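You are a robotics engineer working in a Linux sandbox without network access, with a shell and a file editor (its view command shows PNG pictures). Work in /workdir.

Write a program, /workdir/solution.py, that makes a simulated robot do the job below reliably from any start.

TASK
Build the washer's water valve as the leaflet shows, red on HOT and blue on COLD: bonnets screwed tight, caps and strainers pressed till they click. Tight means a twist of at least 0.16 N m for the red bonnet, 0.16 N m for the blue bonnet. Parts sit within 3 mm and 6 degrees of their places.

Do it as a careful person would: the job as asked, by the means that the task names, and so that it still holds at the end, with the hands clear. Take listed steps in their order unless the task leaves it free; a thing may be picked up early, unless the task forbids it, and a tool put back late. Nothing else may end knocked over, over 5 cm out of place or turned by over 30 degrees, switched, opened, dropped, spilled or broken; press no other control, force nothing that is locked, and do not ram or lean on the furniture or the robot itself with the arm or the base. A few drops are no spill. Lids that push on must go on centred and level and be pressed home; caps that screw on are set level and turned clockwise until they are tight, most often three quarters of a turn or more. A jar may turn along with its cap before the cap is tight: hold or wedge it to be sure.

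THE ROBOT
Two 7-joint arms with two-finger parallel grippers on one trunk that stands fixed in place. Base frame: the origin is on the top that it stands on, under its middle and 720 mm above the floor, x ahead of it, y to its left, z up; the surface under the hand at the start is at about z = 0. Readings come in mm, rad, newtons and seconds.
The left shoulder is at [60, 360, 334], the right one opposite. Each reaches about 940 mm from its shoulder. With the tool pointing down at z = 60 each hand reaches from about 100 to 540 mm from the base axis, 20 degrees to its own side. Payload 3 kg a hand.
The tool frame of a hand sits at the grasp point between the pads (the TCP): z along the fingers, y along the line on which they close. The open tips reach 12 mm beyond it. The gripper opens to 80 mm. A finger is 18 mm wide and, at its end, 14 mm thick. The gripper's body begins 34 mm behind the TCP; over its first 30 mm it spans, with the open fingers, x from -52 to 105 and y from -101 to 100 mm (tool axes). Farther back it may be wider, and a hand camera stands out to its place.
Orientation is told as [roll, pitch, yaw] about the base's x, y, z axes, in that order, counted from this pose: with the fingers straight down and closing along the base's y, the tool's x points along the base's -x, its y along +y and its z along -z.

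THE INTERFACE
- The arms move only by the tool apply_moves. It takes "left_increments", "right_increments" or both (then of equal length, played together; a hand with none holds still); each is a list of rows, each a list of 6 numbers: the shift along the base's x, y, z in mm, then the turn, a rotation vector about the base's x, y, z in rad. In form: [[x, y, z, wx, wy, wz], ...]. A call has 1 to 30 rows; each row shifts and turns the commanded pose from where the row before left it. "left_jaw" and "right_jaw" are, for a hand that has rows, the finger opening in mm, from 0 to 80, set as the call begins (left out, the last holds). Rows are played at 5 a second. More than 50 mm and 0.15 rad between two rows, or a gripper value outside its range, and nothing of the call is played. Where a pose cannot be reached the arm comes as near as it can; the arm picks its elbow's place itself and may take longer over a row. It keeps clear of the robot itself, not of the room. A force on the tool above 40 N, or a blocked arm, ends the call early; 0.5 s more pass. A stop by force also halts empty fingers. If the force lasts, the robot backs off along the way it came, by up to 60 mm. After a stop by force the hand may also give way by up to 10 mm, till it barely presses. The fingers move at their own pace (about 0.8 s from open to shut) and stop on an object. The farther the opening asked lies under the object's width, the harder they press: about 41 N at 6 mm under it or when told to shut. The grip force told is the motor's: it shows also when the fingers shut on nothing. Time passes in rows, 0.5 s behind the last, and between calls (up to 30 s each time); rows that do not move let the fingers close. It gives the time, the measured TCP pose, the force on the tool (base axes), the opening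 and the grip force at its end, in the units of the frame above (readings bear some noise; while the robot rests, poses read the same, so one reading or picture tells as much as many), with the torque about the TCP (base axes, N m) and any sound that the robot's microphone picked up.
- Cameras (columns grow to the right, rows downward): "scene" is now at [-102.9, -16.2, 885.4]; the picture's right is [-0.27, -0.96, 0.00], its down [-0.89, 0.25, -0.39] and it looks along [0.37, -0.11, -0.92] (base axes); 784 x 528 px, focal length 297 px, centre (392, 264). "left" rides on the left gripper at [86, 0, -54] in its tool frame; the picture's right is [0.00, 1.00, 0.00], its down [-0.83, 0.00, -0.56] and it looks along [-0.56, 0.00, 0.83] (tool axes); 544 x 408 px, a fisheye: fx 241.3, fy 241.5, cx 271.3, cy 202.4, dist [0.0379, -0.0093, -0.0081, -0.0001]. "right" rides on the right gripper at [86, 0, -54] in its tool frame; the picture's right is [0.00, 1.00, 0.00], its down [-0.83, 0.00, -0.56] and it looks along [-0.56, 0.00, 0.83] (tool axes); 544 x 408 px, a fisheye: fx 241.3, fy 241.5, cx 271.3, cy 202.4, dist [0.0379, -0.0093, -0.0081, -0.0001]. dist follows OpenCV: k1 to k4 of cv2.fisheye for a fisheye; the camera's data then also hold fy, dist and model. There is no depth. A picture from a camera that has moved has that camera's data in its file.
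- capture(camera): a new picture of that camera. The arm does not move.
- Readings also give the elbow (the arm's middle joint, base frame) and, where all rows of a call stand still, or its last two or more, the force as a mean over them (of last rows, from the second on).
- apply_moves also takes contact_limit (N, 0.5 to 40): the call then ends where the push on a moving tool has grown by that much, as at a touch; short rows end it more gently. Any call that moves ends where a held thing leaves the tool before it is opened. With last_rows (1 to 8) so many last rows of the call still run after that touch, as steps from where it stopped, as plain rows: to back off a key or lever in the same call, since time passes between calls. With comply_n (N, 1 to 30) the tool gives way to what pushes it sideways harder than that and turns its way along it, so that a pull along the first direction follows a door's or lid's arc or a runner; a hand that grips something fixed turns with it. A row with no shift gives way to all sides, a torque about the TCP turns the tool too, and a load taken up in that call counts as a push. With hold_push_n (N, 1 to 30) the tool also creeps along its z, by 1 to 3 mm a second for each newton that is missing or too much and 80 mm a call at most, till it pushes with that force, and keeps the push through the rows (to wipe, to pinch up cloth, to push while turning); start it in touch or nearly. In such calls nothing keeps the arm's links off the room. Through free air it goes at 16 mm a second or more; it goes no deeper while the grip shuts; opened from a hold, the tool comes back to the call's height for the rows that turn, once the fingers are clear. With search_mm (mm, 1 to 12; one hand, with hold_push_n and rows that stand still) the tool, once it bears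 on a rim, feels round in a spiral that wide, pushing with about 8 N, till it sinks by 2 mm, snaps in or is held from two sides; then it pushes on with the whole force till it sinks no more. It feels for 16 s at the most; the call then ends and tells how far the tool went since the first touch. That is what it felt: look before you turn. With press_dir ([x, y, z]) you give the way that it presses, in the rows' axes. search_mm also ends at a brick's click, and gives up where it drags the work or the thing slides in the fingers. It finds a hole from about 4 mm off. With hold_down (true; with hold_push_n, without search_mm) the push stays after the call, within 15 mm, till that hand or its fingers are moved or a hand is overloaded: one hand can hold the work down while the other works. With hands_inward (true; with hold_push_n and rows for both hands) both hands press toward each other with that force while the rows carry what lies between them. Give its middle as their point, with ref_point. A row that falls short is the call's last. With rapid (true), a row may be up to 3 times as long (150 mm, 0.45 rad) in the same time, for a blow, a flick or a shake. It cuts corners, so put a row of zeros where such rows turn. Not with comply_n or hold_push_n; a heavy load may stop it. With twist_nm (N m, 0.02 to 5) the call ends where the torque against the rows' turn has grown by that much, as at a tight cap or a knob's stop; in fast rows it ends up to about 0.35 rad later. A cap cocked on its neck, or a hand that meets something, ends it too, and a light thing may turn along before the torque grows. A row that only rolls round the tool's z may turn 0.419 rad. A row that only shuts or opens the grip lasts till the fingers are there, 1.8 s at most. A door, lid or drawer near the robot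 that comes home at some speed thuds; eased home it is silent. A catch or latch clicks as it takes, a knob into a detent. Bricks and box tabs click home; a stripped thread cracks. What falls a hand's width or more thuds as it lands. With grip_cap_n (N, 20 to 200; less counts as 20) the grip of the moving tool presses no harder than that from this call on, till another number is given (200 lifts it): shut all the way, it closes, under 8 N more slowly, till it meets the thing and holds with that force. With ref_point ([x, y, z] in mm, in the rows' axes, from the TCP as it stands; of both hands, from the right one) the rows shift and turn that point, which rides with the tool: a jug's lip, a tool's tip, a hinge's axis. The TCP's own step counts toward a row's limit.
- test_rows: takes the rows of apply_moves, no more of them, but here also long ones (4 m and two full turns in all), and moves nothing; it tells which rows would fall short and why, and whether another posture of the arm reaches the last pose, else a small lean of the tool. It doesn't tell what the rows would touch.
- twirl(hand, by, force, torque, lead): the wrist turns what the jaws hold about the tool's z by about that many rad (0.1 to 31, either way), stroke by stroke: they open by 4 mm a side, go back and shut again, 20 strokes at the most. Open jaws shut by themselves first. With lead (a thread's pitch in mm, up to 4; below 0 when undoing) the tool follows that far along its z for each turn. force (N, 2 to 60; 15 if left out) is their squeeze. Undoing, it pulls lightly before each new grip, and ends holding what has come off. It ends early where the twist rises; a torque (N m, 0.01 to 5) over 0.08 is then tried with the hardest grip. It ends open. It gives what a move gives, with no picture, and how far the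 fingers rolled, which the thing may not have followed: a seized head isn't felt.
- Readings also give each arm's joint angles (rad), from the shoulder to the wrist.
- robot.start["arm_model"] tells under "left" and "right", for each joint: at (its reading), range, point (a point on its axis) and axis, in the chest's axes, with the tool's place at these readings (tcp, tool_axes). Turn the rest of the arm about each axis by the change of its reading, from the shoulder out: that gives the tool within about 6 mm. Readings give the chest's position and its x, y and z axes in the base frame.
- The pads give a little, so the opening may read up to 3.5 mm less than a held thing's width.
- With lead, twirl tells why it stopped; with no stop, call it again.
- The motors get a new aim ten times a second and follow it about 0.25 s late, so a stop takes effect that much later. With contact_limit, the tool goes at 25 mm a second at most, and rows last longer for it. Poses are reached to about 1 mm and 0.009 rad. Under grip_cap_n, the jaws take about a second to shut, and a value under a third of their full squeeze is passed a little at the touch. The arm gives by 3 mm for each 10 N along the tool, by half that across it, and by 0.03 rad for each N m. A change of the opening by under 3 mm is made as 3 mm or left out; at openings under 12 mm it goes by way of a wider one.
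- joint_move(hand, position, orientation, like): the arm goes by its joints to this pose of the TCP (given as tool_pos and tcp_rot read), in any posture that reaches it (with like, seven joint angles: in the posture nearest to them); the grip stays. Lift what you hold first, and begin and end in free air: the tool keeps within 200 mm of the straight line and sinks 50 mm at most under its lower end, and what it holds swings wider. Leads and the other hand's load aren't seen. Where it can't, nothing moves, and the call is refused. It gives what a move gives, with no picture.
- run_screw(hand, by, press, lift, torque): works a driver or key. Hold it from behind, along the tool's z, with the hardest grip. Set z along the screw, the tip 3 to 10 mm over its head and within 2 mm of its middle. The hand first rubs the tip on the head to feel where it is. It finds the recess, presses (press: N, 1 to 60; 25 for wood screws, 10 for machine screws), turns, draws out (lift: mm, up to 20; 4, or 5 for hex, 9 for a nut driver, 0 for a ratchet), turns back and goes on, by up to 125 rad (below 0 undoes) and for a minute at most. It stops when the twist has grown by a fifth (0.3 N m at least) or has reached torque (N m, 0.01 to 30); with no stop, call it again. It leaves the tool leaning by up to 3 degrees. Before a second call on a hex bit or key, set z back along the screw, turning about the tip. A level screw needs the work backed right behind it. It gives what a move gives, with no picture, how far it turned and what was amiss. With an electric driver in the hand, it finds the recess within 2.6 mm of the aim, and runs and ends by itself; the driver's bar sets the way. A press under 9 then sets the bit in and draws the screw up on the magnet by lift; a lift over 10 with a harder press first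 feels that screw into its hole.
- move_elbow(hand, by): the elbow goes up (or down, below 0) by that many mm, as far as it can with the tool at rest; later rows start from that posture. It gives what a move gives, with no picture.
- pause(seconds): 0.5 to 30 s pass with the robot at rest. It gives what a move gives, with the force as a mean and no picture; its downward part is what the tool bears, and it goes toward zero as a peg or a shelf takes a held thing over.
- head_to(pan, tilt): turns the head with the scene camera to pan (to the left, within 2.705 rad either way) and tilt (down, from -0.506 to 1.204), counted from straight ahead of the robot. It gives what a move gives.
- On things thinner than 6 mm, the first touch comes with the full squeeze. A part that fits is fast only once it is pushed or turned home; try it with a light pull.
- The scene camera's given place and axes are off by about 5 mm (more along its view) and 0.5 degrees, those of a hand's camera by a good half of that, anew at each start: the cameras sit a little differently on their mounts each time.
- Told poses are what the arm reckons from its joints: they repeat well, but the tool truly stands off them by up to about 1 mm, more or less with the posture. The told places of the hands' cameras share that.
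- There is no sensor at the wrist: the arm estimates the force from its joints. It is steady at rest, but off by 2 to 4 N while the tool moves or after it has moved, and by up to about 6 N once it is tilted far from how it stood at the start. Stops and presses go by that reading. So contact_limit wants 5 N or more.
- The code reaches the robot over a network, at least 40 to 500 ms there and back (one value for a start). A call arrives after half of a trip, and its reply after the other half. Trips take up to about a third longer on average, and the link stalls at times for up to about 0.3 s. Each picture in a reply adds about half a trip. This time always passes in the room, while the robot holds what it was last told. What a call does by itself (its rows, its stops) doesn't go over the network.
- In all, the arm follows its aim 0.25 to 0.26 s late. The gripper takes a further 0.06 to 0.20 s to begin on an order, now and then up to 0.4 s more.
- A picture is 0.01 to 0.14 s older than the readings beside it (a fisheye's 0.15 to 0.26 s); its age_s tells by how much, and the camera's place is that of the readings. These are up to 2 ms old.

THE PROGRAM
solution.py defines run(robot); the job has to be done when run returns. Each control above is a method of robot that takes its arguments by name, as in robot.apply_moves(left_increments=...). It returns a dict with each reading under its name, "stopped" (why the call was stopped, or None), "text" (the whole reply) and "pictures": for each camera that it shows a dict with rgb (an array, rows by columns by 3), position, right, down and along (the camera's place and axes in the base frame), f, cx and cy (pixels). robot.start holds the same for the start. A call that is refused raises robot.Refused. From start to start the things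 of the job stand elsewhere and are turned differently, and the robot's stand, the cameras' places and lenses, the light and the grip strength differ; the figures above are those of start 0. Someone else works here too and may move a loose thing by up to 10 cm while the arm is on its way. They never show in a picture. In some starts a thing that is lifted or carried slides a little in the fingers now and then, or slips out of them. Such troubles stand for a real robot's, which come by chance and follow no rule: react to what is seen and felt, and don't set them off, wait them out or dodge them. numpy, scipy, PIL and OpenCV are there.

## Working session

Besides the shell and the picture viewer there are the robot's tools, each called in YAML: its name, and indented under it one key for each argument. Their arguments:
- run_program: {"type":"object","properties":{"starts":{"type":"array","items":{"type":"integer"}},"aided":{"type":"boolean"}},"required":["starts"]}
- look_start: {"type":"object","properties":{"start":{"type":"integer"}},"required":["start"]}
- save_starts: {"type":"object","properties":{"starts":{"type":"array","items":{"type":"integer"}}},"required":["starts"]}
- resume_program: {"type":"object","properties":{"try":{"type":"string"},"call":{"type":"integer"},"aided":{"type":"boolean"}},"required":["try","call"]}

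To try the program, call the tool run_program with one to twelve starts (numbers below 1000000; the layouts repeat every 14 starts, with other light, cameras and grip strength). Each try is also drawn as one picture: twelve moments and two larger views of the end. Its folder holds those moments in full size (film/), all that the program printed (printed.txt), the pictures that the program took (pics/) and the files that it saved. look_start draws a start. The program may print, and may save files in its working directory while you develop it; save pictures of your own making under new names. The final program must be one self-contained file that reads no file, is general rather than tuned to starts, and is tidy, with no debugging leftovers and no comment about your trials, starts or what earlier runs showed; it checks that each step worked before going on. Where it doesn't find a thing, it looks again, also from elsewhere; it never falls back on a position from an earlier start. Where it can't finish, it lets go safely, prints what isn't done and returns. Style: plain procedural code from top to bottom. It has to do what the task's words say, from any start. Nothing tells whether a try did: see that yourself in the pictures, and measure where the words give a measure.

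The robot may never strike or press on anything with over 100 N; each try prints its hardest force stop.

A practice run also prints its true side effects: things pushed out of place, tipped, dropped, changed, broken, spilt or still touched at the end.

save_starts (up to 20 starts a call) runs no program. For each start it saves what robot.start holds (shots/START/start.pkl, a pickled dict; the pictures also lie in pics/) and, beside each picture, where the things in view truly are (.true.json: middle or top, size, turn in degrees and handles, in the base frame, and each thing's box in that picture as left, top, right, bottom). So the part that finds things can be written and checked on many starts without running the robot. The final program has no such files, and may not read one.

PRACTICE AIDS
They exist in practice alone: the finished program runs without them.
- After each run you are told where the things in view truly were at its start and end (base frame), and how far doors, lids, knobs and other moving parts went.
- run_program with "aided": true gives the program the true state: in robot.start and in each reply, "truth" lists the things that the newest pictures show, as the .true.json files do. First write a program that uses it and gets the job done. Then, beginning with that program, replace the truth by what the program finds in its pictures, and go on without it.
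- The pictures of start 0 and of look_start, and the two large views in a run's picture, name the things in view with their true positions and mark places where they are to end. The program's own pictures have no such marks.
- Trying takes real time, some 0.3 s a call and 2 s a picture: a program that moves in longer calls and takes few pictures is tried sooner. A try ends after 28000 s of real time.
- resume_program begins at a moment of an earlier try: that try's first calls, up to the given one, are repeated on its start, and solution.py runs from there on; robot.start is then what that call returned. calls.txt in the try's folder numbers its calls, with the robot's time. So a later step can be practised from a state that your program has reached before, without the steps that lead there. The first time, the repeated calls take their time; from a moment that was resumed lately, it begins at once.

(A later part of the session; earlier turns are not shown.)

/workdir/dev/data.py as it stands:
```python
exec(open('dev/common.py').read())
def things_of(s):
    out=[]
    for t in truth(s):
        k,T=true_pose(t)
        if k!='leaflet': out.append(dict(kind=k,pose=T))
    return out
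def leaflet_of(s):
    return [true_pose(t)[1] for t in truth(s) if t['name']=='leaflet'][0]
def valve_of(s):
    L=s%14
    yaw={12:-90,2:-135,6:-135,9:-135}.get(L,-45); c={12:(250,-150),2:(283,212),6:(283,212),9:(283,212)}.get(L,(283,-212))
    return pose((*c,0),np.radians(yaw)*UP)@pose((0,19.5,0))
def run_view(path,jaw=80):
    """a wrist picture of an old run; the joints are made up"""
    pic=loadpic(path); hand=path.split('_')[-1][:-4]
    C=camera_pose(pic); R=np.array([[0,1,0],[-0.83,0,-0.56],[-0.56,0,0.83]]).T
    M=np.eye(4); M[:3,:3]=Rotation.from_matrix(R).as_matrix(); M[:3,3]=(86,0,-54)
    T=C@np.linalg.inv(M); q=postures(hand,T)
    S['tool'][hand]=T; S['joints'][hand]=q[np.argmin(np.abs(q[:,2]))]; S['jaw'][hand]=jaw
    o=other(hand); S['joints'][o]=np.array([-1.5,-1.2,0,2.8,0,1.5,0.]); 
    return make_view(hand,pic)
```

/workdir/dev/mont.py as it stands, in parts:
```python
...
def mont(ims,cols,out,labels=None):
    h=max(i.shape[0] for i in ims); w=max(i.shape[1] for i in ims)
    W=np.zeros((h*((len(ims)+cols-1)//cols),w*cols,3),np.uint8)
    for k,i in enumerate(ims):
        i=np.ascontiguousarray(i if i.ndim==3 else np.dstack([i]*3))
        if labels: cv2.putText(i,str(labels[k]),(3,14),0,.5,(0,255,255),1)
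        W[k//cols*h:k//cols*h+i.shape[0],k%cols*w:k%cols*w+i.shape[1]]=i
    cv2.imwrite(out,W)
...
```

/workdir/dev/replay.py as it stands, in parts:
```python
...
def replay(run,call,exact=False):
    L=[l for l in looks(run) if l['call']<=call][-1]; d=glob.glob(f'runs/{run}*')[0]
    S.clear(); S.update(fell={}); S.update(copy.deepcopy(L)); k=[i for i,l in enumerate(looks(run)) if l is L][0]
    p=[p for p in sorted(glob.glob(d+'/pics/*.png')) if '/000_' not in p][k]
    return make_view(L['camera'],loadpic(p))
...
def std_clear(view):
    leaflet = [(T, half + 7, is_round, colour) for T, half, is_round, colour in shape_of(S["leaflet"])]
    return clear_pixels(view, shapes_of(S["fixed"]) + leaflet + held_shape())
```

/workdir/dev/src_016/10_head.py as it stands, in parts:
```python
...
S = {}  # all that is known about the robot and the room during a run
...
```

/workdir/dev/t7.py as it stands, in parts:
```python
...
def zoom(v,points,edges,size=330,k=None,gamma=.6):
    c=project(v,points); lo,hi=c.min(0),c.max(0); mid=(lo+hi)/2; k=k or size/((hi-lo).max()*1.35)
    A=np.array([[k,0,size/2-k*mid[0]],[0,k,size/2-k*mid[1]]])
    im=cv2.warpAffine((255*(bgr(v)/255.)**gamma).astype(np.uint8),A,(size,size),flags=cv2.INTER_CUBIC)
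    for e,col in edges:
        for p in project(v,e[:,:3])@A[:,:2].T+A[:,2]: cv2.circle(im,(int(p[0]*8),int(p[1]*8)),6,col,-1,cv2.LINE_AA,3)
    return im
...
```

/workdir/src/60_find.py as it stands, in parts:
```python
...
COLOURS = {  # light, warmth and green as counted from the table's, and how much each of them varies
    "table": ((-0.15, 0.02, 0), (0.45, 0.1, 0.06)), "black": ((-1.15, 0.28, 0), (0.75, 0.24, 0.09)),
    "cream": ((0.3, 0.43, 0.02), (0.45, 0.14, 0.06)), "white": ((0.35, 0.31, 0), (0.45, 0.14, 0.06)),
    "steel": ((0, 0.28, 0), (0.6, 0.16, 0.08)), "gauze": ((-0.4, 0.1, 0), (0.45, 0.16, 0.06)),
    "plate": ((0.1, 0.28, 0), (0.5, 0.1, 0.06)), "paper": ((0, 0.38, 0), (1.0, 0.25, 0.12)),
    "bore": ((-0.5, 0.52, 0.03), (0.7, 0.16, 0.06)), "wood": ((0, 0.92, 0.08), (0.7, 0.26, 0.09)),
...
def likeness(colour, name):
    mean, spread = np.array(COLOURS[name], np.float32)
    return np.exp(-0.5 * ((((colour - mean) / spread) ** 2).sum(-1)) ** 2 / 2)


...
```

```bash
cd /workdir; cat src/80_handle.py src/85_fit.py src/90_run.py; cat dev/trace.py dev/dropstat.py dev/replay.py
```

```text
# ---------------------------------------------------------------- taking parts and setting them down

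def forget(thing):
    S["loose"] = [t for t in S["loose"] if t is not thing]


def has_room(around, tool, jaw):
    """Whether the hand can still come straight down to a pose, now that the things around it are seen afresh."""
    balls = carried(np.array([shifted(tool, z * UP) for z in (0, 20, 40)]), hand_balls(jaw))
    return shape_gap(balls, around["shape"]).min() > 0.5


def lower(hand, tool, beyond):
    """Goes gently down till the hand touches something, or is that far under a pose; gives the height left."""
    way = S["tool"][hand][2, 3] - tool[2, 3] + beyond
    if way > 0.5:
        slide(hand, shifted(aim_of(hand), -way * UP), step=2.5, contact_limit=6)
    return S["tool"][hand][2, 3] - tool[2, 3]


def is_hollow(view, cap):
    """Whether a standing cap shows its dark bore."""
    top = middle_of(cap) + middle_height(cap["kind"]) * UP
    bore, rim = (sample(view["colour"][..., 0], project(view, ring_edge(*top, r)[:, :3])).mean() for r in (4, 10.4))
    return bore < rim - 0.3


def look_closely(hand, thing):
    """A part as the hand's camera shows it now, or None; its former pose is tried along with the fresh sighting."""
    view, seen = look_around(hand)
    kind = thing["kind"]
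    rivals = [new for new in seen if new["kind"] == kind and apart(new, thing) < 45]
    again = polished(view, loose_pixels(view), thing, 42)
    if is_plain(again) and kind != "plunger":
        rivals.append(again)
    others = S["fixed"] + S["loose"]
    now = max((sharpened(view, rival, others) for rival in rivals), key=lambda t: t["share"] * t["gain"], default=None)
    if now is None and kind == "plunger":  # its steel may mirror the table, and show by its edges alone
        now = next((t for t in [sharpened(view, thing, others)] if t["share"] > 0.6), None)
    forget(thing)
    if now is None:
        S["lost at"] = middle_of(thing)
        return None
    if family(kind) == "cap" and not is_lying(now) and is_hollow(view, now) == is_upright(now):
        now["pose"] = end_for_end(now)
    axis = now["pose"][:3, 2]
    if kind != "coil" and axis @ thing["pose"][:3, 2] > 0.9:  # a round part is taken to have kept its spin
        now["pose"] = now["pose"] @ pose(turn=(turn_between(now["pose"], thing["pose"]) @ axis) * UP)
    S["loose"] = [old for old in S["loose"] if not is_same(old, now)] + [now]
    return now


def grip(hand, thing, tool):
    """Comes straight down on a part and shuts the fingers on it; for a lying plunger they go down to the ground."""
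    kind, jaw = thing["kind"], opening(thing["kind"], np.linalg.inv(tool) @ thing["pose"])
    set_jaw(hand, jaw)
    slide(hand, shifted(tool, 45 * UP))
    slide(hand, tool, contact_limit=8)
    arrived = miss(hand, tool) < 3
    if arrived and kind == "plunger" and is_lying(thing):
        tool = shifted(tool, lower(hand, tool, 4) * UP)
    if arrived:
        set_jaw(hand, 0)
    if not 14 < jaw - S["jaw"][hand] < 27:
        set_jaw(hand, jaw)
        S["barred"].append((hand, tool))
        S["lost at"] = middle_of(thing)
        raise Trouble(f"the fingers do not feel the {kind} where it was seen" if arrived
                      else f"the hand is stopped on its way down to the {kind}")
    forget(thing)
    S["held"] = {"kind": kind, "pose": np.linalg.inv(tool) @ thing["pose"], "attitude": settled(kind, thing["pose"])}


def pick(hand, thing, tool, posture):
    """Looks at a part from above, grips it and lifts it; tells False if things no longer stand as planned."""
    now = look_closely(hand, thing) if approach(hand, tool, posture) else None
    if now is None or apart(now, thing) > 14 or np.linalg.norm(turn_between(thing["pose"], now["pose"])) > 0.3:
        return False
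    in_hand = np.linalg.inv(tool) @ thing["pose"]
    tool = now["pose"] @ np.linalg.inv(in_hand)
    if not has_room(surroundings(hand, [now]), tool, opening(now["kind"], in_hand)):
        return False
    grip(hand, now, tool)
    rise(hand)
    return True


def measure_hold(hand, view):
    """Brings the held part's pose in the hand up to date; it may have slid down between the fingers."""
    check_hold(hand)
    tool, held = S["tool"][hand], S["held"]
    before = dict(held, pose=tool @ held["pose"])
    starts = [shifted(before["pose"], -drop * UP) for drop in np.arange(0, 10, 1.5)]
    after = best_fit(view, before, starts, [0.5, 0.6, 1, 0.005, 0.02, 1e-3], tool)
    held["pose"] = np.linalg.inv(tool) @ after["pose"]


def let_go(hand):
    """Opens the fingers, and lifts them clear."""
    check_hold(hand)
    set_jaw(hand, opening(S["held"]["kind"], S["held"]["pose"]))
    S["held"] = None
    rise(hand)
    set_jaw(hand, 80)


def put(hand, attitude):
    """Sets the held part down on a free place of the table."""
    held, kind = S["held"], S["held"]["kind"]
    for _ in range(5):
        thing = dict(held, pose=S["tool"][hand] @ held["pose"])
        plan = best_put(hand, thing, held["pose"], attitude, S["joints"][hand])
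        if plan is None:
            break
        tool, posture, after = plan
        place = tool @ held["pose"]
        if not approach(hand, tool, posture):
            continue
        measure_hold(hand, look_around(hand)[0])
        tool, around = place @ np.linalg.inv(held["pose"]), surroundings(hand)
        load = carried(tool[None], load_balls(hand))
        if has_room(around, tool, opening(kind, held["pose"])) and shape_gap(load, around["shape"]) > 5:
            slide(hand, shifted(tool, 14 * UP))
            if lower(hand, tool, 6) > 9:
                S["barred"].append((hand, tool))
                rise(hand)
                continue
            let_go(hand)
            S["loose"].append(dict(after, error=12.0, fit=1.0))
            look_around(hand)
            return
    raise Trouble(f"there is no place to set the {kind} down")


def first_step(kind):
    for thing in known(kind):
        step = next_step(thing)
        if step:
            return thing, step
    S["loose"], S["barred"] = [thing for thing in S["loose"] if thing["kind"] != kind], []
    raise Trouble(f"no hand can get at the {kind}")


def fetch(kind):
    """Brings a part into a hand that can fit it, by way of the table and the other hand where needed."""
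    for _ in range(14):
        if not known(kind):
            search(kind)
        thing, (hand, tool, posture, attitude) = first_step(kind)
        if pick(hand, thing, tool, posture):
            if attitude is None:
                return
            put(hand, attitude)
    raise Trouble(f"the {kind} does not come to hand")


# ---------------------------------------------------------------- fitting parts to the valve

TIGHT = 0.22  # N m, with a margin over the 0.16 asked for
PITCH = 2.0


def bring_above(hand, attempt):
    """Carries the held part over its site and looks at both; gives the tool's pose for the part being home."""
    held, valve = S["held"], S["fixed"][0]["pose"]
    for _ in range(4):
        found = ways_home(hand, held["pose"], 3 + attempt)
        if not found:
            break
        _, tool, posture = found[attempt % len(found)]
        if approach(hand, tool, posture):
            place, view = np.linalg.inv(valve) @ tool @ held["pose"], look(hand)
            measure_hold(hand, view)
            return fit_valve(view, valve) @ place @ np.linalg.inv(held["pose"])
    put(hand, held["attitude"])
    raise Trouble(f"the hand has no room to fit the {held['kind']} as it holds it")


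def insert(hand, kind, tool):
    """Lowers the held part till it rests in its site, feeling round where it meets a rim."""
    _, _, _, entry, rest = SITES[family(kind)]
    slide(hand, shifted(tool, (entry + 5) * UP))
    for _ in range(3):
        left = lower(hand, tool, 3)
        check_hold(hand)
        if left < rest + 2.5:
            return
        play(hand, np.zeros((5, 6)), hold_push_n=8, search_mm=4, press_dir=[0, 0, -1])
    raise Trouble(f"the {kind} does not go in")


def press(hand, kind):
    for force in (12, 18, 24, 30):
        if not S["clicked"]:
            play(hand, np.zeros((8, 6)), hold_push_n=force, press_dir=[0, 0, -1])
    if not S["clicked"]:
        raise Trouble(f"the {kind} does not click")


def screw(hand, kind):
    """Turns the bonnet till the twist shows it tight; one that binds early is taken off again."""
    turned = 0.0
    for _ in range(4):
        reply = note(S["robot"].twirl(hand=hand, by=12, force=30, torque=TIGHT, lead=PITCH))
        turned += reply["fingers rolled"]
        if reply["stopped"]:
            break
    if turned > 12 and "twist" in str(reply["stopped"]):
        return
    note(S["robot"].twirl(hand=hand, by=-min(turned + 3, 30), force=40, lead=-PITCH))
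    set_jaw(hand, 0)
    raise Trouble(f"the {kind} does not screw down")


def seen_on_site(view):
    """The part in work as a picture shows it on its site, or None."""
    home = S["home"]
    patch = backdrop(view, heart_of(home))
    heights = range(0, min(SITES[family(home["kind"])][3], 21) + 1, 3)
    _, thing = max(((z, dict(home, pose=shifted(home["pose"], z * UP))) for z in heights),
                   key=lambda guess: evidence(patch, guess[1]).sum() * (1 - 0.02 * guess[0]))
    if home["kind"] == "coil":
        thing = max((dict(home, pose=T) for T in spun(thing["pose"], SPINS)), key=lambda t: evidence(patch, t).sum())
        starts = spun(thing["pose"], np.linspace(-0.21, 0.21, 7))
        thing = best_fit(view, thing, starts, [1, 1, 1, 1e-3, 1e-3, 0.1], thing["pose"], S["fixed"])
    gains = evidence(patch, thing)
    return thing if gains.sum() > -0.15 * np.abs(gains).sum() else None


def look_at_site():
    """Looks at the site of the part in work, for a coil from the terminals' side; gives the part there, or None."""
    kind, T = S["home"]["kind"], S["home"]["pose"]
    tools = [tool for tool in grips_on(S["home"], [0]) if is_in_view(kind, np.linalg.inv(tool) @ T)]
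    if go_above(fitters(kind), tools, 40, SITES[family(kind)][2]) is None:
        raise Trouble(f"no hand gets above the place for the {kind}")
    return seen_on_site(look(S["working"]))


def fit_part(attempt):
    """Takes the held part home, and makes sure of it: by the twist, by the click, or else by a look."""
    hand, kind = S["working"], S["held"]["kind"]
    tool = bring_above(hand, attempt)
    S["clicked"] = False
    insert(hand, kind, tool)
    if family(kind) == "bonnet":
        screw(hand, kind)
    if family(kind) in ("cap", "strainer"):
        press(hand, kind)
    let_go(hand)
    if kind in ("diaphragm", "plunger", "coil"):
        thing = look_at_site()
        if thing is None or abs(turn_between(thing["pose"], S["home"]["pose"])[2]) > 0.055:
            raise Trouble(f"the {kind} does not sit right")


def recover():
    """Lifts the hand clear after a mishap; an empty hand looks around, and takes up a part that lies on the site."""
    hand = S["working"]
    if hand:
        rise(hand)
    if hand is None or S["held"]:
        return
    set_jaw(hand, 80)
    look_around(hand, 300)
    thing = look_at_site()
    if thing:
        kind = thing["kind"]
        tools = [tool for tool in grips_on(thing, [0]) if can_fit(S["working"], np.linalg.inv(tool) @ thing["pose"])]
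        tool = go_above([S["working"]], tools or grips_on(thing, [0]), opening(kind, DOWN), LIFT)
        if tool is None:
            raise Trouble(f"no hand can get at the {kind} on the valve")
        grip(S["working"], thing, tool)
        rise(S["working"])


def install(kind, colour):
    y, z = SITES[family(kind)][:2]
    S["home"] = {"kind": kind, "pose": S["fixed"][0]["pose"] @ pose((SEAT_X[colour], y, z))}
    for attempt in range(10):
        S["can fit"] = {}
        try:
            if attempt:
                recover()
            if S["held"] is None:
                fetch(kind)
            fit_part(attempt)
            S["fixed"].append(S["home"])
            return
        except Trouble as trouble:
            print(f"{trouble}; trying again")
    raise Trouble(f"the {kind} could not be fitted")


# ---------------------------------------------------------------- the job

def withdraw():
    """Puts down what a hand still holds, and takes the arm out of the way."""
    hand, S["barred"] = S["working"], []
    if hand:
        rise(hand)
        if S["held"]:
            put(hand, S["held"]["attitude"])
        set_jaw(hand, 80)
        park()


def run(robot):
    S.clear()
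    S.update(robot=robot, joints={}, tool={}, aim={}, jaw={}, mount={}, fixed=[], loose=[], held=None, working=None,
             clicked=False, ceiling=0.0, barred=[], fell={}, came={hand: [] for hand in HANDS})
    note(robot.start)
    steps = [(f"{colour} {part}" if part in ("bonnet", "cap") else part, colour)
             for part in ("diaphragm", "bonnet", "plunger", "coil", "cap", "strainer") for colour in SEAT_X]
    try:
        survey()
        while steps:
            install(*steps[0])
            steps.pop(0)
        print("The valve is built.")
    except (Trouble, robot.Refused) as trouble:
        print(f"Stopped: {trouble}.")
        print("Not done:", ", ".join(f"{family(kind)} on the {colour} side" for kind, colour in steps))
    try:
        withdraw()
    except (Trouble, robot.Refused) as trouble:
        print(f"The hands are not put away: {trouble}.")


# ======== development logging only
import pickle, time, traceback
np.set_printoptions(precision=1,suppress=True,linewidth=250)
_N={'black diaphragm':'diaphragm','steel plunger':'plunger','solenoid coil':'coil','red coil cap':'red cap','blue coil cap':'blue cap','inlet strainer':'strainer','plunger holder':'holder'}
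_D={'truth':[],'clock':0,'calls':0,'looks':[]}
_f=open('log.txt','w')
def _log(*a): print(f"[{_D['calls']:3d} {_D['clock']:4.0f}s]",*a,file=_f,flush=True)
def _true(kind,p):
    c=[t for t in _D['truth'] if _N.get(t['name'],t['name'])==kind]
    if not c: return 'no truth'
    t=min(c,key=lambda t:np.linalg.norm(np.array(t['centre'])-p)); m=np.array(t['centre'],float)
    if kind=='coil': m=m-6.5*(pose(turn=np.radians(t['yaw'])*UP)@pose(turn=(0,np.radians(t['tilt']),0)))[:3,1]
    return f"true-est {m-p} tilt {t['tilt']} yaw {t['yaw']}"
class _Spy:
    def __init__(s,r): s.r=r; s.start=r.start; s.Refused=r.Refused
    def __getattr__(s,name):
        def call(**k):
            try: r=getattr(s.r,name)(**k)
            except s.Refused as e: _log('REFUSED',name,e,np.round(k.get('like',0),2).tolist()); raise
            if _D['clock']>1700: raise SystemExit
            _D['calls']+=1; _D['clock']=r.get('clock',_D['clock'])
            if name=='capture':
                tr=r.get('truth',[]); _D['truth']=tr.get('things',tr) if isinstance(tr,dict) else tr
                import copy; _D['looks'].append(copy.deepcopy(dict({x:S.get(x) for x in S if x!='robot'},camera=k['camera'],call=_D['calls'],truth=_D['truth'])))
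            h=k.get('hand') or ('left' if 'left_increments' in k else 'right' if 'right_increments' in k else None)
            st=str(r.get('stopped'))
            if h and (name=='twirl' or 'hold_push_n' in k or r.get('heard') or (st!='None' and 'as much as was asked' not in st)):
                _log('    ',name,{a:b for a,b in k.items() if 'increments' not in a and a not in('like','orientation','position','hand','press_dir')},np.array(r[h+'_tool_pos']),'F',r[h+'_ft_force'],'w',r[h+'_grip_width'],st.split(';')[0][-90:],{a:b for a,b in r.items() if not a.startswith(('left_','right_','chest','head','text','clock','stopped','pictures','truth'))})
            return r
        return call
def _wrap(name,before=None,after=None):
    f=globals()[name]
    def g(*a,**k):
        t0=time.process_time(); b=before(*a) if before else None
        r=f(*a,**k)
        if after: after(r,b,time.process_time()-t0,*a)
        return r
    globals()[name]=g
def _fit(t,b,dt,view,thing,st,sp,fr,*a):
    T=t['pose']
    _log('    fit',thing['kind'],'moved',(T[:3,3]-thing['pose'][:3,3])@fr[:3,:3],np.degrees(turn_between(thing['pose'],T)@fr[:3,:3]),f"share {t['share']:.2f}",_true(t['kind'],middle_of(t)),f"est yaw {np.degrees(heading(T)):.0f} tilt {np.degrees(tilt_of(T)):.0f}")
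_wrap('best_fit',None,_fit)
_wrap('fit_valve',None,lambda r,b,dt,v,V:_log('    valve',r[:3,3]-V[:3,3],np.degrees(turn_between(V,r))))
_wrap('seen_on_site',None,lambda r,b,dt,v:_log('    on site',r and (r['pose']-S['home']['pose'])[:3,3],_true(S['home']['kind'],middle_of(S['home']))))
_wrap('travel',None,lambda r,b,dt,h,q:r or _log('TRAVEL FAILED',h,q.round(2).tolist(),'at',S['joints'][h].round(2).tolist(),f'cpu {dt:.0f}'))
_wrap('calibrate',None,lambda r,b,dt,v,V:_log('calibrate',len(v),r[0][:3,3],r[1][:3,3],f'{np.degrees(heading(r[1])):.2f} {r[2]:.2f}'))
_wrap('survey',None,lambda r,b,dt:_log('survey',f'{dt:.0f}s',[(t['kind'],middle_of(t)[:2].round().tolist(),round(t['error'])) for t in S['loose']]))
_wrap('pick',lambda h,t,tool,q:_log('  pick',t['kind'],h,tool[:3,3],f'lean {np.arcsin(tool[2,0]):.2f} tilt {tilt_of(t["pose"]):.2f}'),lambda r,b,dt,h,*a:_log('  picked' if r else '  NOT AS PLANNED','w',S['jaw'][h]))
_wrap('put',lambda h,T:_log('  put',h,f'{tilt_of(T):.2f}'),lambda r,b,dt,h,*a:_log('  was put',S['tool'][h][:3,3],f'cpu {dt:.0f}s'))
_wrap('lower',None,lambda r,b,dt,h,tool,by:_log('    lower',S['tool'][h][:3,3]-tool[:3,3]))
_wrap('search',lambda k:_log('SEARCH',k))
_wrap('recover',lambda *a:_log('RECOVER'))
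_wrap('install',lambda *a:_log('install',*a))
_wrap('fit_part',lambda *a:_log('  fit_part',S['working'],'(helper)'*(S['working']!=S['builder']),*a))
_print=print
def print(*a,**k):
    _print(*a,**k)
    if 'file' not in k: _log('PRINT',*a)
_run=run
def run(robot):
    try: _run(_Spy(robot))
    except SystemExit: _log('TOO LONG')
    except Exception: _log(traceback.format_exc()); raise
    finally: _log('end cpu',time.process_time()); pickle.dump(_D['looks'],open('looks.pkl','wb'))

# ======== development only: drop parts on purpose and look at them
def _drop(hand,rng,most):
    a=rng.uniform(0,2*np.pi); t=rng.uniform(0.3*most,most)
    slide(hand,nudged(aim_of(hand),np.r_[rng.uniform(-3,3,2),-rng.uniform(5,25),t*np.cos(a),t*np.sin(a),0]))
    set_jaw(hand,S['jaw'][hand]+14); kind=S['held']['kind']; S['held']=None
    S['robot'].pause(seconds=1); set_jaw(hand,80); rise(hand)
    _log('DROPPED',kind,f'{t:.2f}')
def _run(robot):
    S.clear()
    S.update(robot=robot, joints={}, tool={}, aim={}, jaw={}, mount={}, fixed=[], loose=[], held=None, working=None,
             clicked=False, ceiling=0.0, barred=[], came={hand: [] for hand in HANDS})
    note(robot.start); rng=np.random.default_rng(int(abs(S['tool']['left'][0,3])*1000)+int(robot.start['pictures']['scene']['rgb'].sum()))
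    survey()
    for h in known('holder'): look_at(middle_of(h))
    todo=[t for k in ('plunger','coil','red cap','blue cap','strainer','diaphragm') for t in known(k)]
    for thing in todo:
        try:
            for _ in range(2):
                c=[t for t in known(thing['kind']) if apart(t,thing)<40 and is_upright(t)]
                if not c: break
                f=[(h,p) for h in sorted(HANDS,key=lambda h:h!=S['working']) for p in picks(h,c[0],grips_on(c[0],[0]),c[:1],1)]
                if not f: break
                h,(_,tool,q)=f[0]
                if pick(h,c[0],tool,q):
                    _drop(h,rng,0.12 if thing['kind']=='plunger' else 0.5); look_around(h,250)
                    p=tool[:3,3]
                    _log('   rest',[(t['centre'],t['yaw'],t['tilt']) for t in _D['truth'] if _N.get(t['name'],t['name']) in (thing['kind'],'holder'*(thing['kind']=='plunger')) and np.hypot(*(np.array(t['centre'])-p)[:2])<150],'from',p)
                    if go_above([h],[tool_pose((p[0],p[1],130),heading(tool)+y) for y in (2,-2,1.3,-1.3)]) is not None: look_around(h,250)
                    break
        except Trouble as e:
            _log('trouble',e); S['held']=None; rise(S['working']); set_jaw(S['working'],80)
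exec(open('dev/data.py').read())
exec(open('dev/t7.py').read().split("if __name__")[0].split('\n',1)[1])
import functools,copy
@functools.lru_cache(None)
def looks(run): return pickle.load(open(glob.glob(f'runs/{run}*')[0]+'/looks.pkl','rb'))
def replay(run,call,exact=False):
    L=[l for l in looks(run) if l['call']<=call][-1]; d=glob.glob(f'runs/{run}*')[0]
    S.clear(); S.update(fell={}); S.update(copy.deepcopy(L)); k=[i for i,l in enumerate(looks(run)) if l is L][0]
    p=[p for p in sorted(glob.glob(d+'/pics/*.png')) if '/000_' not in p][k]
    return make_view(L['camera'],loadpic(p))
def true_things():
    out=[]
    for t in S['truth']:
        k,T=true_pose(t)
        if k in PARTS: out.append(dict(kind=k,pose=T))
    return out
def edges_of(v,t,others=()):
    e=moved_edges(t['pose'],shape_edges(SHAPES[t['kind']],apply(np.linalg.inv(t['pose']),v['pose'][:3,3]))); return e[in_sight(v,e[:,:3],shapes_of([t,*others]))]
def std_clear(view):
    leaflet = [(T, half + 7, is_round, colour) for T, half, is_round, colour in shape_of(S["leaflet"])]
    return clear_pixels(view, shapes_of(S["fixed"]) + leaflet + held_shape())
```

```bash
cd /workdir; cat dev/t35.py dev/t36.py dev/show.py dev/ed.py; ls; ls dev; ls tries 2>/dev/null | tail -30
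```

```text
exec(open('dev/replay.py').read())
# plunger detection on all looks near a holder
ims=[];lab=[]; import time
for run in sorted(os.path.basename(d) for d in glob.glob('runs/017*'))+['016_start288']:
  n=0
  for L in looks(run):
    if L['camera']=='scene' or 'lost' in L or not L['mount'].get('scene') is not None: continue
    H=[t for t in L['truth'] if 'holder' in t['name']]; P=[t for t in L['truth'] if t['name']=='steel plunger']
    if not H or L['held'] or np.linalg.norm((L['tool'][L['camera']][:3,3]-H[0]['centre'])[:2])>110: continue
    if run[2]=='6' and not 225<L['call']<330: continue
    v=replay(run,L['call']); S['fell']={'plunger':np.zeros(3)}; t0=time.time()
    F=[f for f in find_things(v,std_clear(v),PARTS,42,np.array(H[0]['centre'],float),150) if f['kind']=='plunger']
    out=[]
    for f in F:
        g=sharpened(v,f,S['fixed']+[t for t in S['loose'] if t['kind']=='holder'])
        t=min(P,key=lambda t:np.linalg.norm(middle_of(g)-t['centre'])); d=middle_of(g)-t['centre']; ax=g['pose'][:3,2]
        dy=(np.degrees(np.arctan2(ax[1],ax[0]))-t['yaw'])%180-90 if t['tilt'] else 0
        out.append(f"[t{np.degrees(tilt_of(g['pose'])):.0f}/{t['tilt']} z{t['centre'][2]:.0f} d{np.linalg.norm(d):.0f} y{dy:.0f} f{f['fit']:.2f} s{g['share']:.2f}]")
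    miss=[(t['centre'][2],t['tilt']) for t in P if not any(np.linalg.norm(middle_of(f)-t['centre'])<20 for f in F) and np.linalg.norm(np.array(t['centre'])-H[0]['centre'])<140]
    print(run[-3:],L['call'],f'{time.time()-t0:.0f}s',*out,'MISS'*bool(miss),*miss)
exec(open('dev/replay.py').read())
ims=[];lab=[]
for a in sys.argv[1:]:
    s,c=a.split(':'); run=('016' if s=='288' else '017')+'_start'+s
    v=replay(run,int(c)); S['fell']={'plunger':np.zeros(3)}
    P=[t for t in S['truth'] if t['name']=='steel plunger' and t['tilt']]; H=[t for t in S['truth'] if 'holder' in t['name']]
    F=[f for f in find_things(v,std_clear(v),PARTS,42,np.array(H[0]['centre'],float),150) if f['kind']=='plunger']
    for t in P:
        E=[]
        for f in F:
            g=sharpened(v,f,S['fixed']+[t for t in S['loose'] if t['kind']=='holder']); E+=[(edges_of(v,f),(0,0,255)),(edges_of(v,g),(0,255,0))]
        pts=np.array(t['centre'],float)+np.array([(x,y,0) for x in(-22,22) for y in (-22,22)])
        ims.append(zoom(v,pts,E,320,gamma=.9)); lab.append(a)
mont(ims,5,'a.png',lab)
exec(open('dev/replay.py').read())
# usage: show.py run:call ...   draws what find_things sees
ims=[];lab=[]
for a in sys.argv[1:]:
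    run,call=a.split(':'); v=replay(run,int(call)); clear=std_clear(v); T=S['tool'].get(v['camera'])
    F=find_things(v,clear,PARTS,42,*((T[:3,3]+40*T[:3,2],200) if T is not None else (S['table'][:3,3],750)))
    im=(255*(bgr(v)/255.)**.8*(.6+.4*clear[...,None])).astype(np.uint8)
    for f in F:
        outline(im,covered(v,shape_of(f),0),(0,255,0)); cv2.putText(im,f"{f['kind']} {f['fit']:.2f}",tuple(project(v,middle_of(f)).astype(int)),0,.4,(0,255,255),1)
    ims.append(im); lab.append(a)
mont(ims,min(3,len(ims)),'a.png',lab)
def sub(p,a,b):
    s=open(p).read(); assert a in s,(p,a); open(p,'w').write(s.replace(a,b))
def between(p,a,b,new):
    s=open(p).read(); i=s.index(a); j=s.index(b,i) if b else len(s); open(p,'w').write(s[:i]+new+s[j:])
a.png
b.png
c.png
dev
m0.png
m1.png
pics
runs
shots
solution.py
src
start0
colours.pkl
common.py
data.py
dropstat.py
e1.py
e2.py
e3.py
e4.py
e5.py
e6.py
ed.py
fitvalve.py
guard.py
kin.py
kin0.py
lint.py
mont.py
parts.py
replay.py
show.py
src_012
src_013
src_016
t10.py
t11.py
t12.py
t13.py
t14.py
t15.py
t16.py
t17.py
t18.py
t19.py
t2.py
t20.py
t21.py
t22.py
t23.py
t24.py
t25.py
t26.py
t27.py
t28.py
t29.py
t30.py
t31.py
t32.py
t33.py
t34.py
t35.py
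t36.py
t4.py
t5.py
t6.py
t7.py
t8.py
t9.py
trace.py
undist.py
```

```bash
cd /workdir; time python dev/t35.py 2>&1 | tail -100; cat dev/t7.py | head -60
```

```text
420 36 5s [t0/0 z32 d2 y0 f0.38 s0.83] [t0/0 z32 d2 y0 f0.42 s0.81] 
420 39 6s [t0/0 z32 d1 y0 f0.41 s0.84] [t0/0 z32 d1 y0 f0.42 s0.80] 
420 51 6s [t0/0 z32 d1 y0 f0.41 s0.74] [t90/90 z5 d5 y4 f0.60 s0.43] 
420 54 5s [t0/0 z32 d2 y0 f0.31 s0.81] [t90/90 z5 d3 y-1 f0.62 s0.45] 
420 57 6s [t0/0 z32 d2 y0 f0.38 s0.78] [t90/90 z5 d2 y-5 f0.64 s0.58] 
420 68 5s [t0/0 z32 d2 y0 f0.40 s0.75] [t90/90 z5 d1 y-4 f0.65 s0.60] 
420 71 4s [t0/0 z32 d1 y0 f0.37 s0.74] [t90/90 z5 d4 y-1 f0.60 s0.40] 
421 43 7s [t0/0 z32 d1 y0 f0.32 s0.86] [t0/0 z32 d0 y0 f0.34 s0.86] 
421 46 8s [t0/0 z32 d0 y0 f0.34 s0.84] [t0/0 z32 d0 y0 f0.32 s0.89] 
421 58 7s [t0/0 z32 d0 y0 f0.36 s0.81] [t90/90 z5 d4 y-6 f0.68 s0.50] 
421 61 5s [t0/0 z32 d1 y0 f0.41 s0.80] [t90/90 z5 d4 y-5 f0.69 s0.58] 
421 64 4s [t0/0 z32 d1 y0 f0.35 s0.75] [t90/90 z5 d5 y-5 f0.71 s0.56] 
421 76 4s [t90/90 z5 d4 y-7 f0.68 s0.65] MISS (27.0, 90)
421 79 8s [t90/90 z5 d4 y-3 f0.65 s0.56] MISS (27.0, 90)
422 37 1s [t0/0 z32 d1 y0 f0.31 s0.72] [t0/0 z32 d1 y0 f0.29 s0.75] 
422 40 1s [t0/0 z32 d0 y0 f0.22 s0.77] [t0/0 z32 d1 y0 f0.37 s0.81] 
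422 52 1s [t0/0 z32 d1 y0 f0.22 s0.79] [t90/90 z5 d2 y-2 f0.53 s0.59] 
422 55 2s [t0/0 z32 d1 y0 f0.49 s0.78] [t90/90 z5 d3 y-2 f0.53 s0.47] 
422 58 3s [t0/0 z32 d0 y0 f0.27 s0.92] [t64/90 z5 d13 y16 f0.57 s0.54] 
422 70 2s [t64/90 z5 d13 y17 f0.49 s0.58] [t90/90 z27 d1 y-0 f0.53 s0.80] 
422 73 2s [t90/90 z27 d3 y2 f0.72 s0.53] [t90/90 z5 d4 y-4 f0.47 s0.63] 
423 39 2s [t0/0 z32 d1 y0 f0.40 s0.81] [t0/0 z32 d0 y0 f0.41 s0.78] 
423 42 2s [t0/0 z32 d1 y0 f0.34 s0.75] [t0/0 z32 d1 y0 f0.37 s0.81] 
423 54 2s [t0/0 z32 d1 y0 f0.38 s0.83] [t90/90 z5 d1 y-4 f0.56 s0.57] 
423 57 2s [t0/0 z32 d0 y0 f0.39 s0.78] [t90/90 z5 d3 y-4 f0.59 s0.60] 
423 60 2s [t0/0 z32 d3 y0 f0.34 s0.67] [t90/90 z5 d2 y5 f0.56 s0.57] 
423 72 2s [t90/90 z5 d2 y-5 f0.52 s0.61] MISS (39.0, 27)
423 75 2s [t39/27 z39 d24 y-34 f0.79 s0.62] [t90/27 z39 d127 y-70 f0.71 s0.50] [t90/90 z5 d4 y-4 f0.78 s0.50] MISS (39.0, 27)
423 130 2s MISS (5.0, 90) (39.0, 27)
423 142 2s MISS (5.0, 90) (39.0, 27)
423 145 2s [t49/27 z39 d43 y87 f0.87 s0.50] [t90/90 z5 d4 y-5 f0.64 s0.45] MISS (39.0, 27)
425 34 2s [t0/0 z32 d1 y0 f0.40 s0.80] [t0/0 z32 d1 y0 f0.44 s0.86] 
425 37 3s [t0/0 z32 d1 y0 f0.45 s0.85] [t0/0 z32 d2 y0 f0.36 s0.81] 
425 49 3s [t0/0 z32 d2 y0 f0.49 s0.79] [t27/90 z27 d24 y89 f0.75 s0.69] MISS (27.0, 90)
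425 52 2s [t0/0 z32 d1 y0 f0.38 s0.84] MISS (27.0, 90)
425 55 3s [t0/0 z32 d1 y0 f0.35 s0.86] MISS (27.0, 90)
425 67 4s [t90/90 z5 d10 y-3 f0.65 s0.53] [t90/90 z5 d1 y-0 f0.67 s0.62] 
425 70 4s [t90/90 z5 d8 y-4 f0.78 s0.49] MISS (5.0, 90)
425 117 4s [t90/90 z5 d4 y-2 f0.89 s0.60] [t64/90 z5 d82 y50 f0.91 s0.84] MISS (5.0, 90)
425 129 4s [t65/90 z5 d80 y67 f0.92 s0.86] [t64/90 z5 d19 y83 f0.74 s0.59] MISS (5.0, 90)
425 132 4s [t90/90 z5 d8 y-2 f0.85 s0.58] [t65/90 z5 d78 y59 f0.36 s0.49] MISS (5.0, 90)
425 139 5s [t90/90 z5 d10 y4 f0.44 s0.42] [t90/90 z5 d1 y-0 f0.69 s0.91] 
425 151 2s [t90/90 z5 d0 y0 f0.49 s0.44] MISS (5.0, 90)
425 154 2s [t90/90 z5 d9 y1 f0.73 s0.62] [t90/90 z5 d3 y-1 f0.64 s0.50] 
426 47 2s [t0/0 z32 d1 y0 f0.33 s0.86] [t0/0 z32 d0 y0 f0.31 s0.69] 
426 50 2s [t0/0 z32 d1 y0 f0.36 s0.83] [t0/0 z32 d0 y0 f0.27 s0.77] 
426 62 2s [t0/0 z32 d1 y0 f0.31 s0.89] [t0/0 z32 d1 y0 f0.24 s0.78] 
426 65 2s [t0/0 z32 d1 y0 f0.31 s0.81] [t0/0 z32 d1 y0 f0.27 s0.80] 
427 41 2s [t0/0 z32 d0 y0 f0.32 s0.81] [t0/0 z32 d1 y0 f0.36 s0.74] 
427 44 2s [t0/0 z32 d0 y0 f0.34 s0.76] [t0/0 z32 d0 y0 f0.33 s0.83] 
427 56 2s [t0/0 z32 d1 y0 f0.39 s0.82] 
427 59 3s [t0/0 z32 d0 y0 f0.39 s0.94] [t90/0 z32 d154 y0 f0.32 s0.00] 
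427 62 3s [t0/0 z32 d1 y0 f0.38 s0.64] 
427 181 3s [t64/9 z32 d62 y57 f0.81 s0.62] MISS (32.0, 9)
427 193 4s [t62/9 z32 d54 y68 f0.86 s0.54] MISS (32.0, 9)
427 198 3s [t65/9 z32 d47 y31 f0.75 s0.44] MISS (32.0, 9)
429 61 2s [t0/0 z32 d2 y0 f0.25 s0.80] [t0/0 z32 d0 y0 f0.39 s0.83] 
429 64 2s [t0/0 z32 d2 y0 f0.32 s0.79] [t0/0 z32 d1 y0 f0.34 s0.80] 
429 76 2s [t0/0 z32 d2 y0 f0.30 s0.75] [t34/120 z16 d18 y21 f0.54 s0.63] 
429 79 2s [t0/0 z32 d1 y0 f0.39 s0.92] [t34/120 z16 d18 y-51 f0.76 s0.56] 
429 82 2s [t0/0 z32 d2 y0 f0.34 s0.75] [t59/120 z16 d6 y-44 f0.40 s0.62] 
429 94 2s [t59/120 z16 d6 y-43 f0.43 s0.57] [t27/90 z27 d15 y-39 f0.58 s0.56] 
429 97 2s MISS (16.0, 120) (27.0, 90)
430 41 4s [t0/0 z32 d1 y0 f0.30 s0.83] [t0/0 z32 d2 y0 f0.38 s0.80] 
430 44 3s [t0/0 z32 d1 y0 f0.31 s0.66] [t0/0 z32 d1 y0 f0.35 s0.86] 
430 56 4s [t0/0 z32 d1 y0 f0.30 s0.78] [t90/90 z5 d2 y-2 f0.74 s0.58] 
430 59 4s [t0/0 z32 d1 y0 f0.23 s0.82] [t90/90 z5 d1 y-2 f0.68 s0.66] 
430 62 4s [t0/0 z32 d1 y0 f0.30 s0.78] [t90/90 z5 d2 y-4 f0.69 s0.57] 
430 74 4s [t90/90 z5 d3 y-5 f0.70 s0.50] [t90/90 z5 d2 y-4 f0.38 s0.60] 
430 77 4s [t90/90 z5 d1 y-0 f0.70 s0.79] [t90/90 z5 d2 y-1 f0.50 s0.59] 
430 117 4s [t90/90 z5 d1 y-6 f0.52 s0.55] [t90/90 z5 d3 y12 f0.43 s0.46] 
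430 129 4s [t90/90 z5 d1 y-6 f0.60 s0.62] [t90/90 z5 d9 y-2 f0.50 s0.49] 
288 231 4s [t0/0 z32 d1 y0 f0.43 s0.76] [t27/90 z27 d23 y47 f0.48 s0.23] MISS (27.0, 90)
288 237 3s [t0/0 z32 d0 y0 f0.45 s0.81] [t90/90 z27 d9 y-1 f0.50 s0.52] 
288 256 4s [t90/90 z27 d1 y1 f0.67 s0.67] 
288 267 3s [t90/90 z27 d4 y-1 f0.57 s0.44] 
288 276 2s [t90/90 z27 d5 y0 f0.52 s0.38] 
288 282 3s [t90/90 z27 d5 y4 f0.41 s0.63] 
288 291 3s [t90/90 z27 d5 y3 f0.39 s0.49] 
288 297 3s [t90/90 z27 d4 y-3 f0.44 s0.67] 
288 300 3s [t90/90 z27 d4 y-2 f0.38 s0.70] 
288 312 4s [t90/90 z27 d2 y-0 f0.69 s0.58] 
288 315 4s [t90/90 z27 d0 y1 f0.68 s0.66] 
288 327 4s [t90/90 z27 d2 y1 f0.68 s0.73] 
exec(open('dev/data.py').read())
def held_views(runs=('010_start9','010_start12')):
    for run in runs:
        s=int(run.split('start')[1]); d=start(s)
        for kind,hand,in_hand,tool,told,mount,jaw,joints,tr,rgb in pickle.load(open(f'runs/{run}/held.pkl','rb')):
            pic=dict(d['pictures'][hand]); pic.update(rgb=rgb,position=told[:3,3],right=told[:3,0],down=told[:3,1],along=told[:3,2])
            S['tool'][hand]=tool; S['joints'][hand]=joints; S['jaw'][hand]=jaw; S['mount'][hand]=mount
            v=make_view(hand,pic); v['rgb']=rgb.astype(np.float32)
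            yield kind,hand,in_hand,tool,v
def zoom(v,points,edges,size=330,k=None,gamma=.6):
    c=project(v,points); lo,hi=c.min(0),c.max(0); mid=(lo+hi)/2; k=k or size/((hi-lo).max()*1.35)
    A=np.array([[k,0,size/2-k*mid[0]],[0,k,size/2-k*mid[1]]])
    im=cv2.warpAffine((255*(bgr(v)/255.)**gamma).astype(np.uint8),A,(size,size),flags=cv2.INTER_CUBIC)
    for e,col in edges:
        for p in project(v,e[:,:3])@A[:,:2].T+A[:,2]: cv2.circle(im,(int(p[0]*8),int(p[1]*8)),6,col,-1,cv2.LINE_AA,3)
    return im
if __name__=='__main__':
    ims=[];lab=[]
    for kind,hand,in_hand,tool,v in held_views(('010_start9',)):
        T=tool@in_hand; e=moved_edges(T,shape_edges(SHAPES[kind],apply(np.linalg.inv(T),v['pose'][:3,3])))
        ims.append(zoom(v,e[:,:3],[(e,(0,255,0))],300)); lab.append(kind+' '+hand)
    mont(ims,5,'a.png',lab)
real	4m39.753s
user	4m34.452s
sys	0m5.557s
```

View /workdir/a.png

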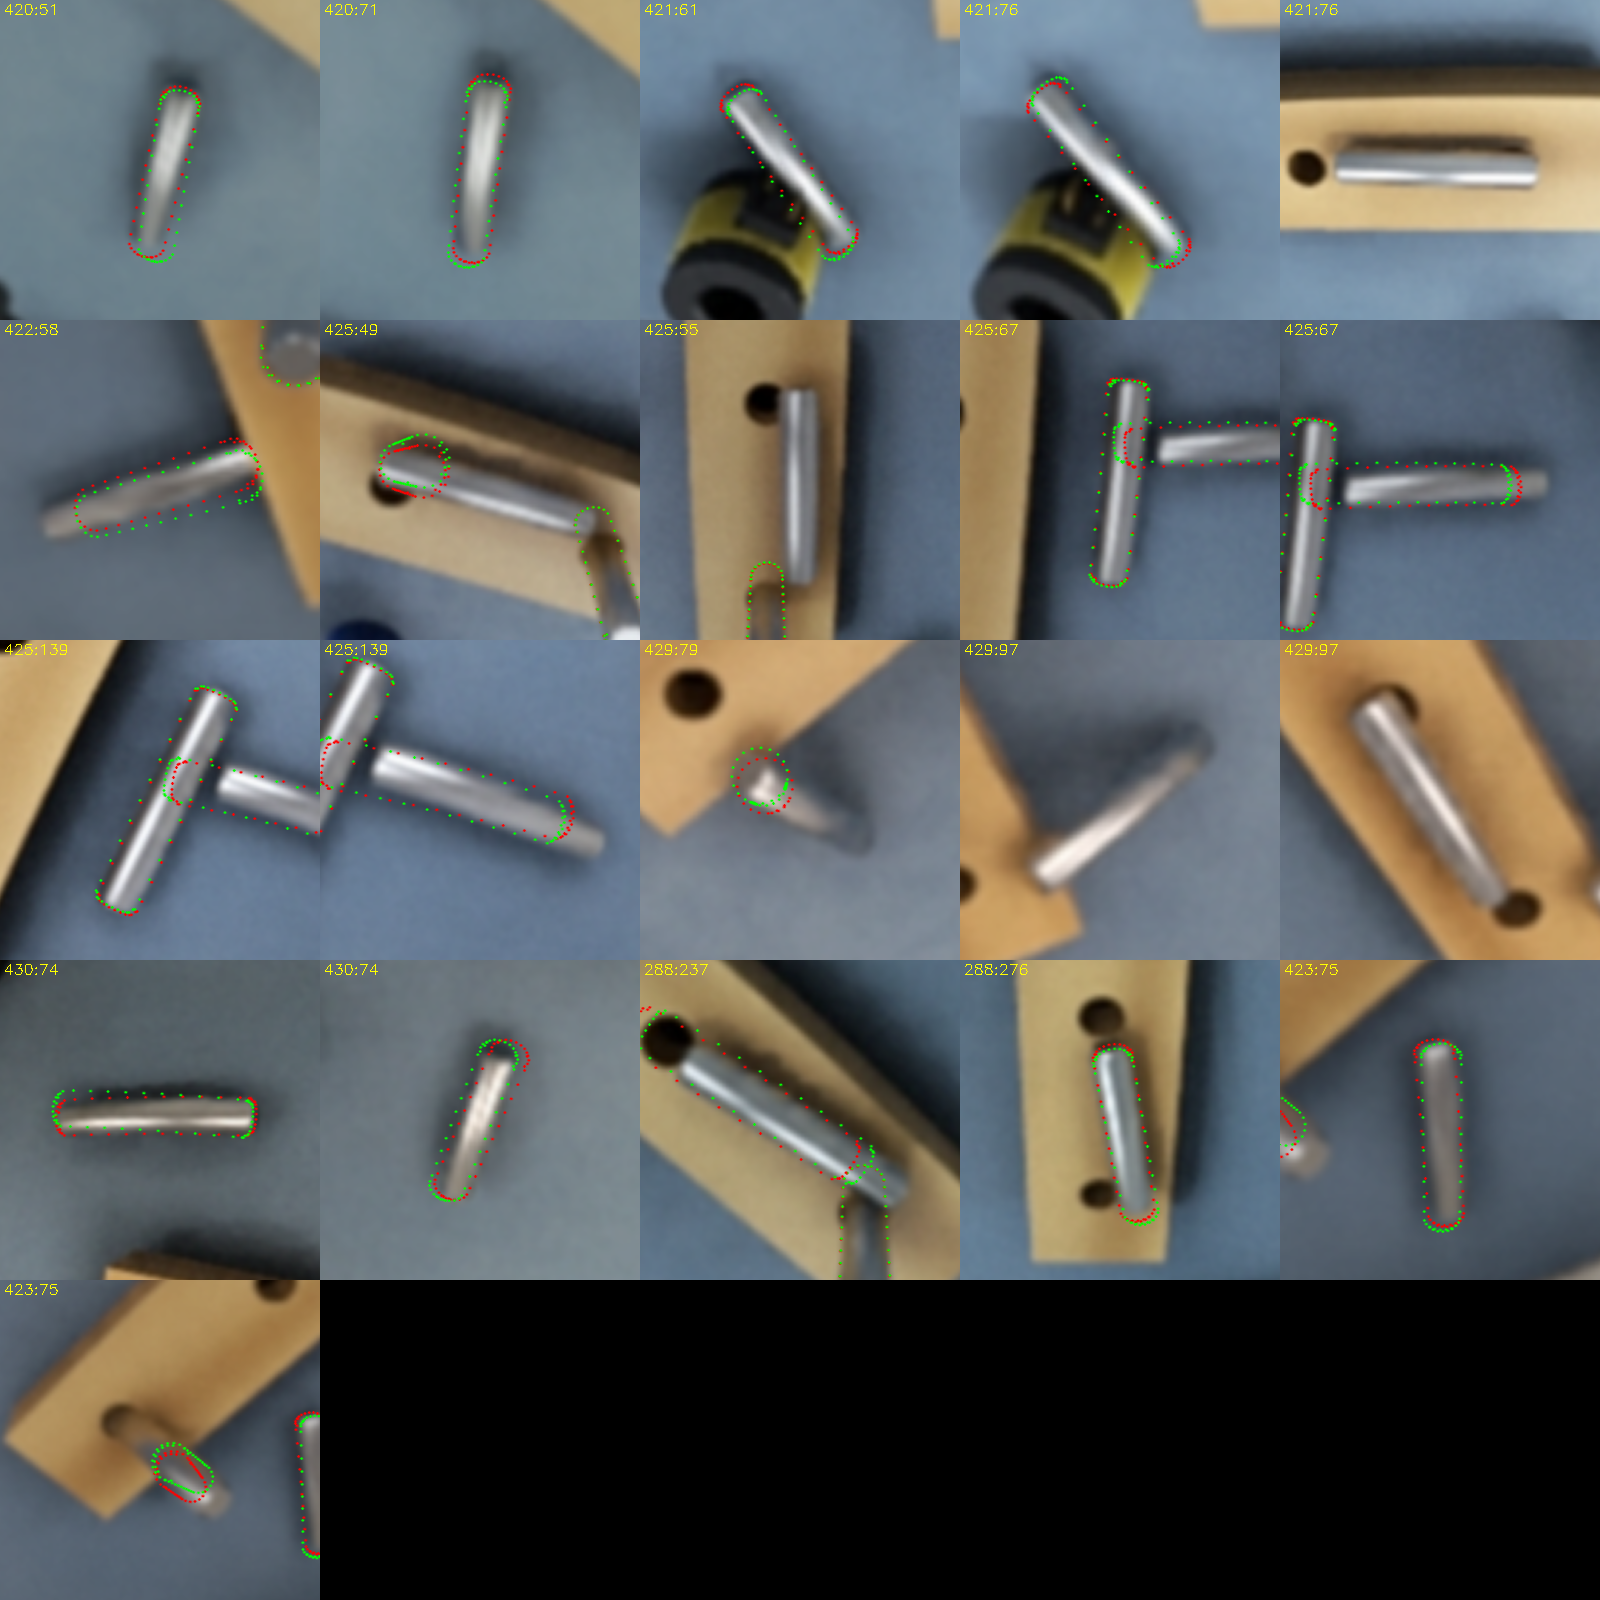

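```bash
cd /workdir; cat > dev/t37.py <<'EOF'
exec(open('dev/replay.py').read())
ims=[];lab=[]
COLOURS['shiny']=((0.1,0.34,0),(1.1,0.2,0.1))
for a in sys.argv[1:]:
    s,c=a.split(':'); run=('016' if s=='288' else '017')+'_start'+s
    v=replay(run,int(c)); H=[t for t in S['truth'] if 'holder' in t['name']]
    pts=np.array(H[0]['centre'],float)+np.array([(x,y,0) for x in(-55,55) for y in (-55,55)])
    ims.append(zoom(v,pts,[],260,gamma=.9)); lab.append(a)
    for n in ('steel','shiny'):
        m=likeness(v['colour'],n)*std_clear(v)
        ims.append(zoom(dict(v,rgb=np.dstack([m*255]*3)),pts,[],260,gamma=1)); lab.append(n)
mont(ims,6,'a.png',lab)
EOF
python dev/t37.py 421:76 425:49 425:55 429:97 429:79 423:75 423:72 288:231 427:181 425:117 427:59 422:70
```

```text
(no output)
```

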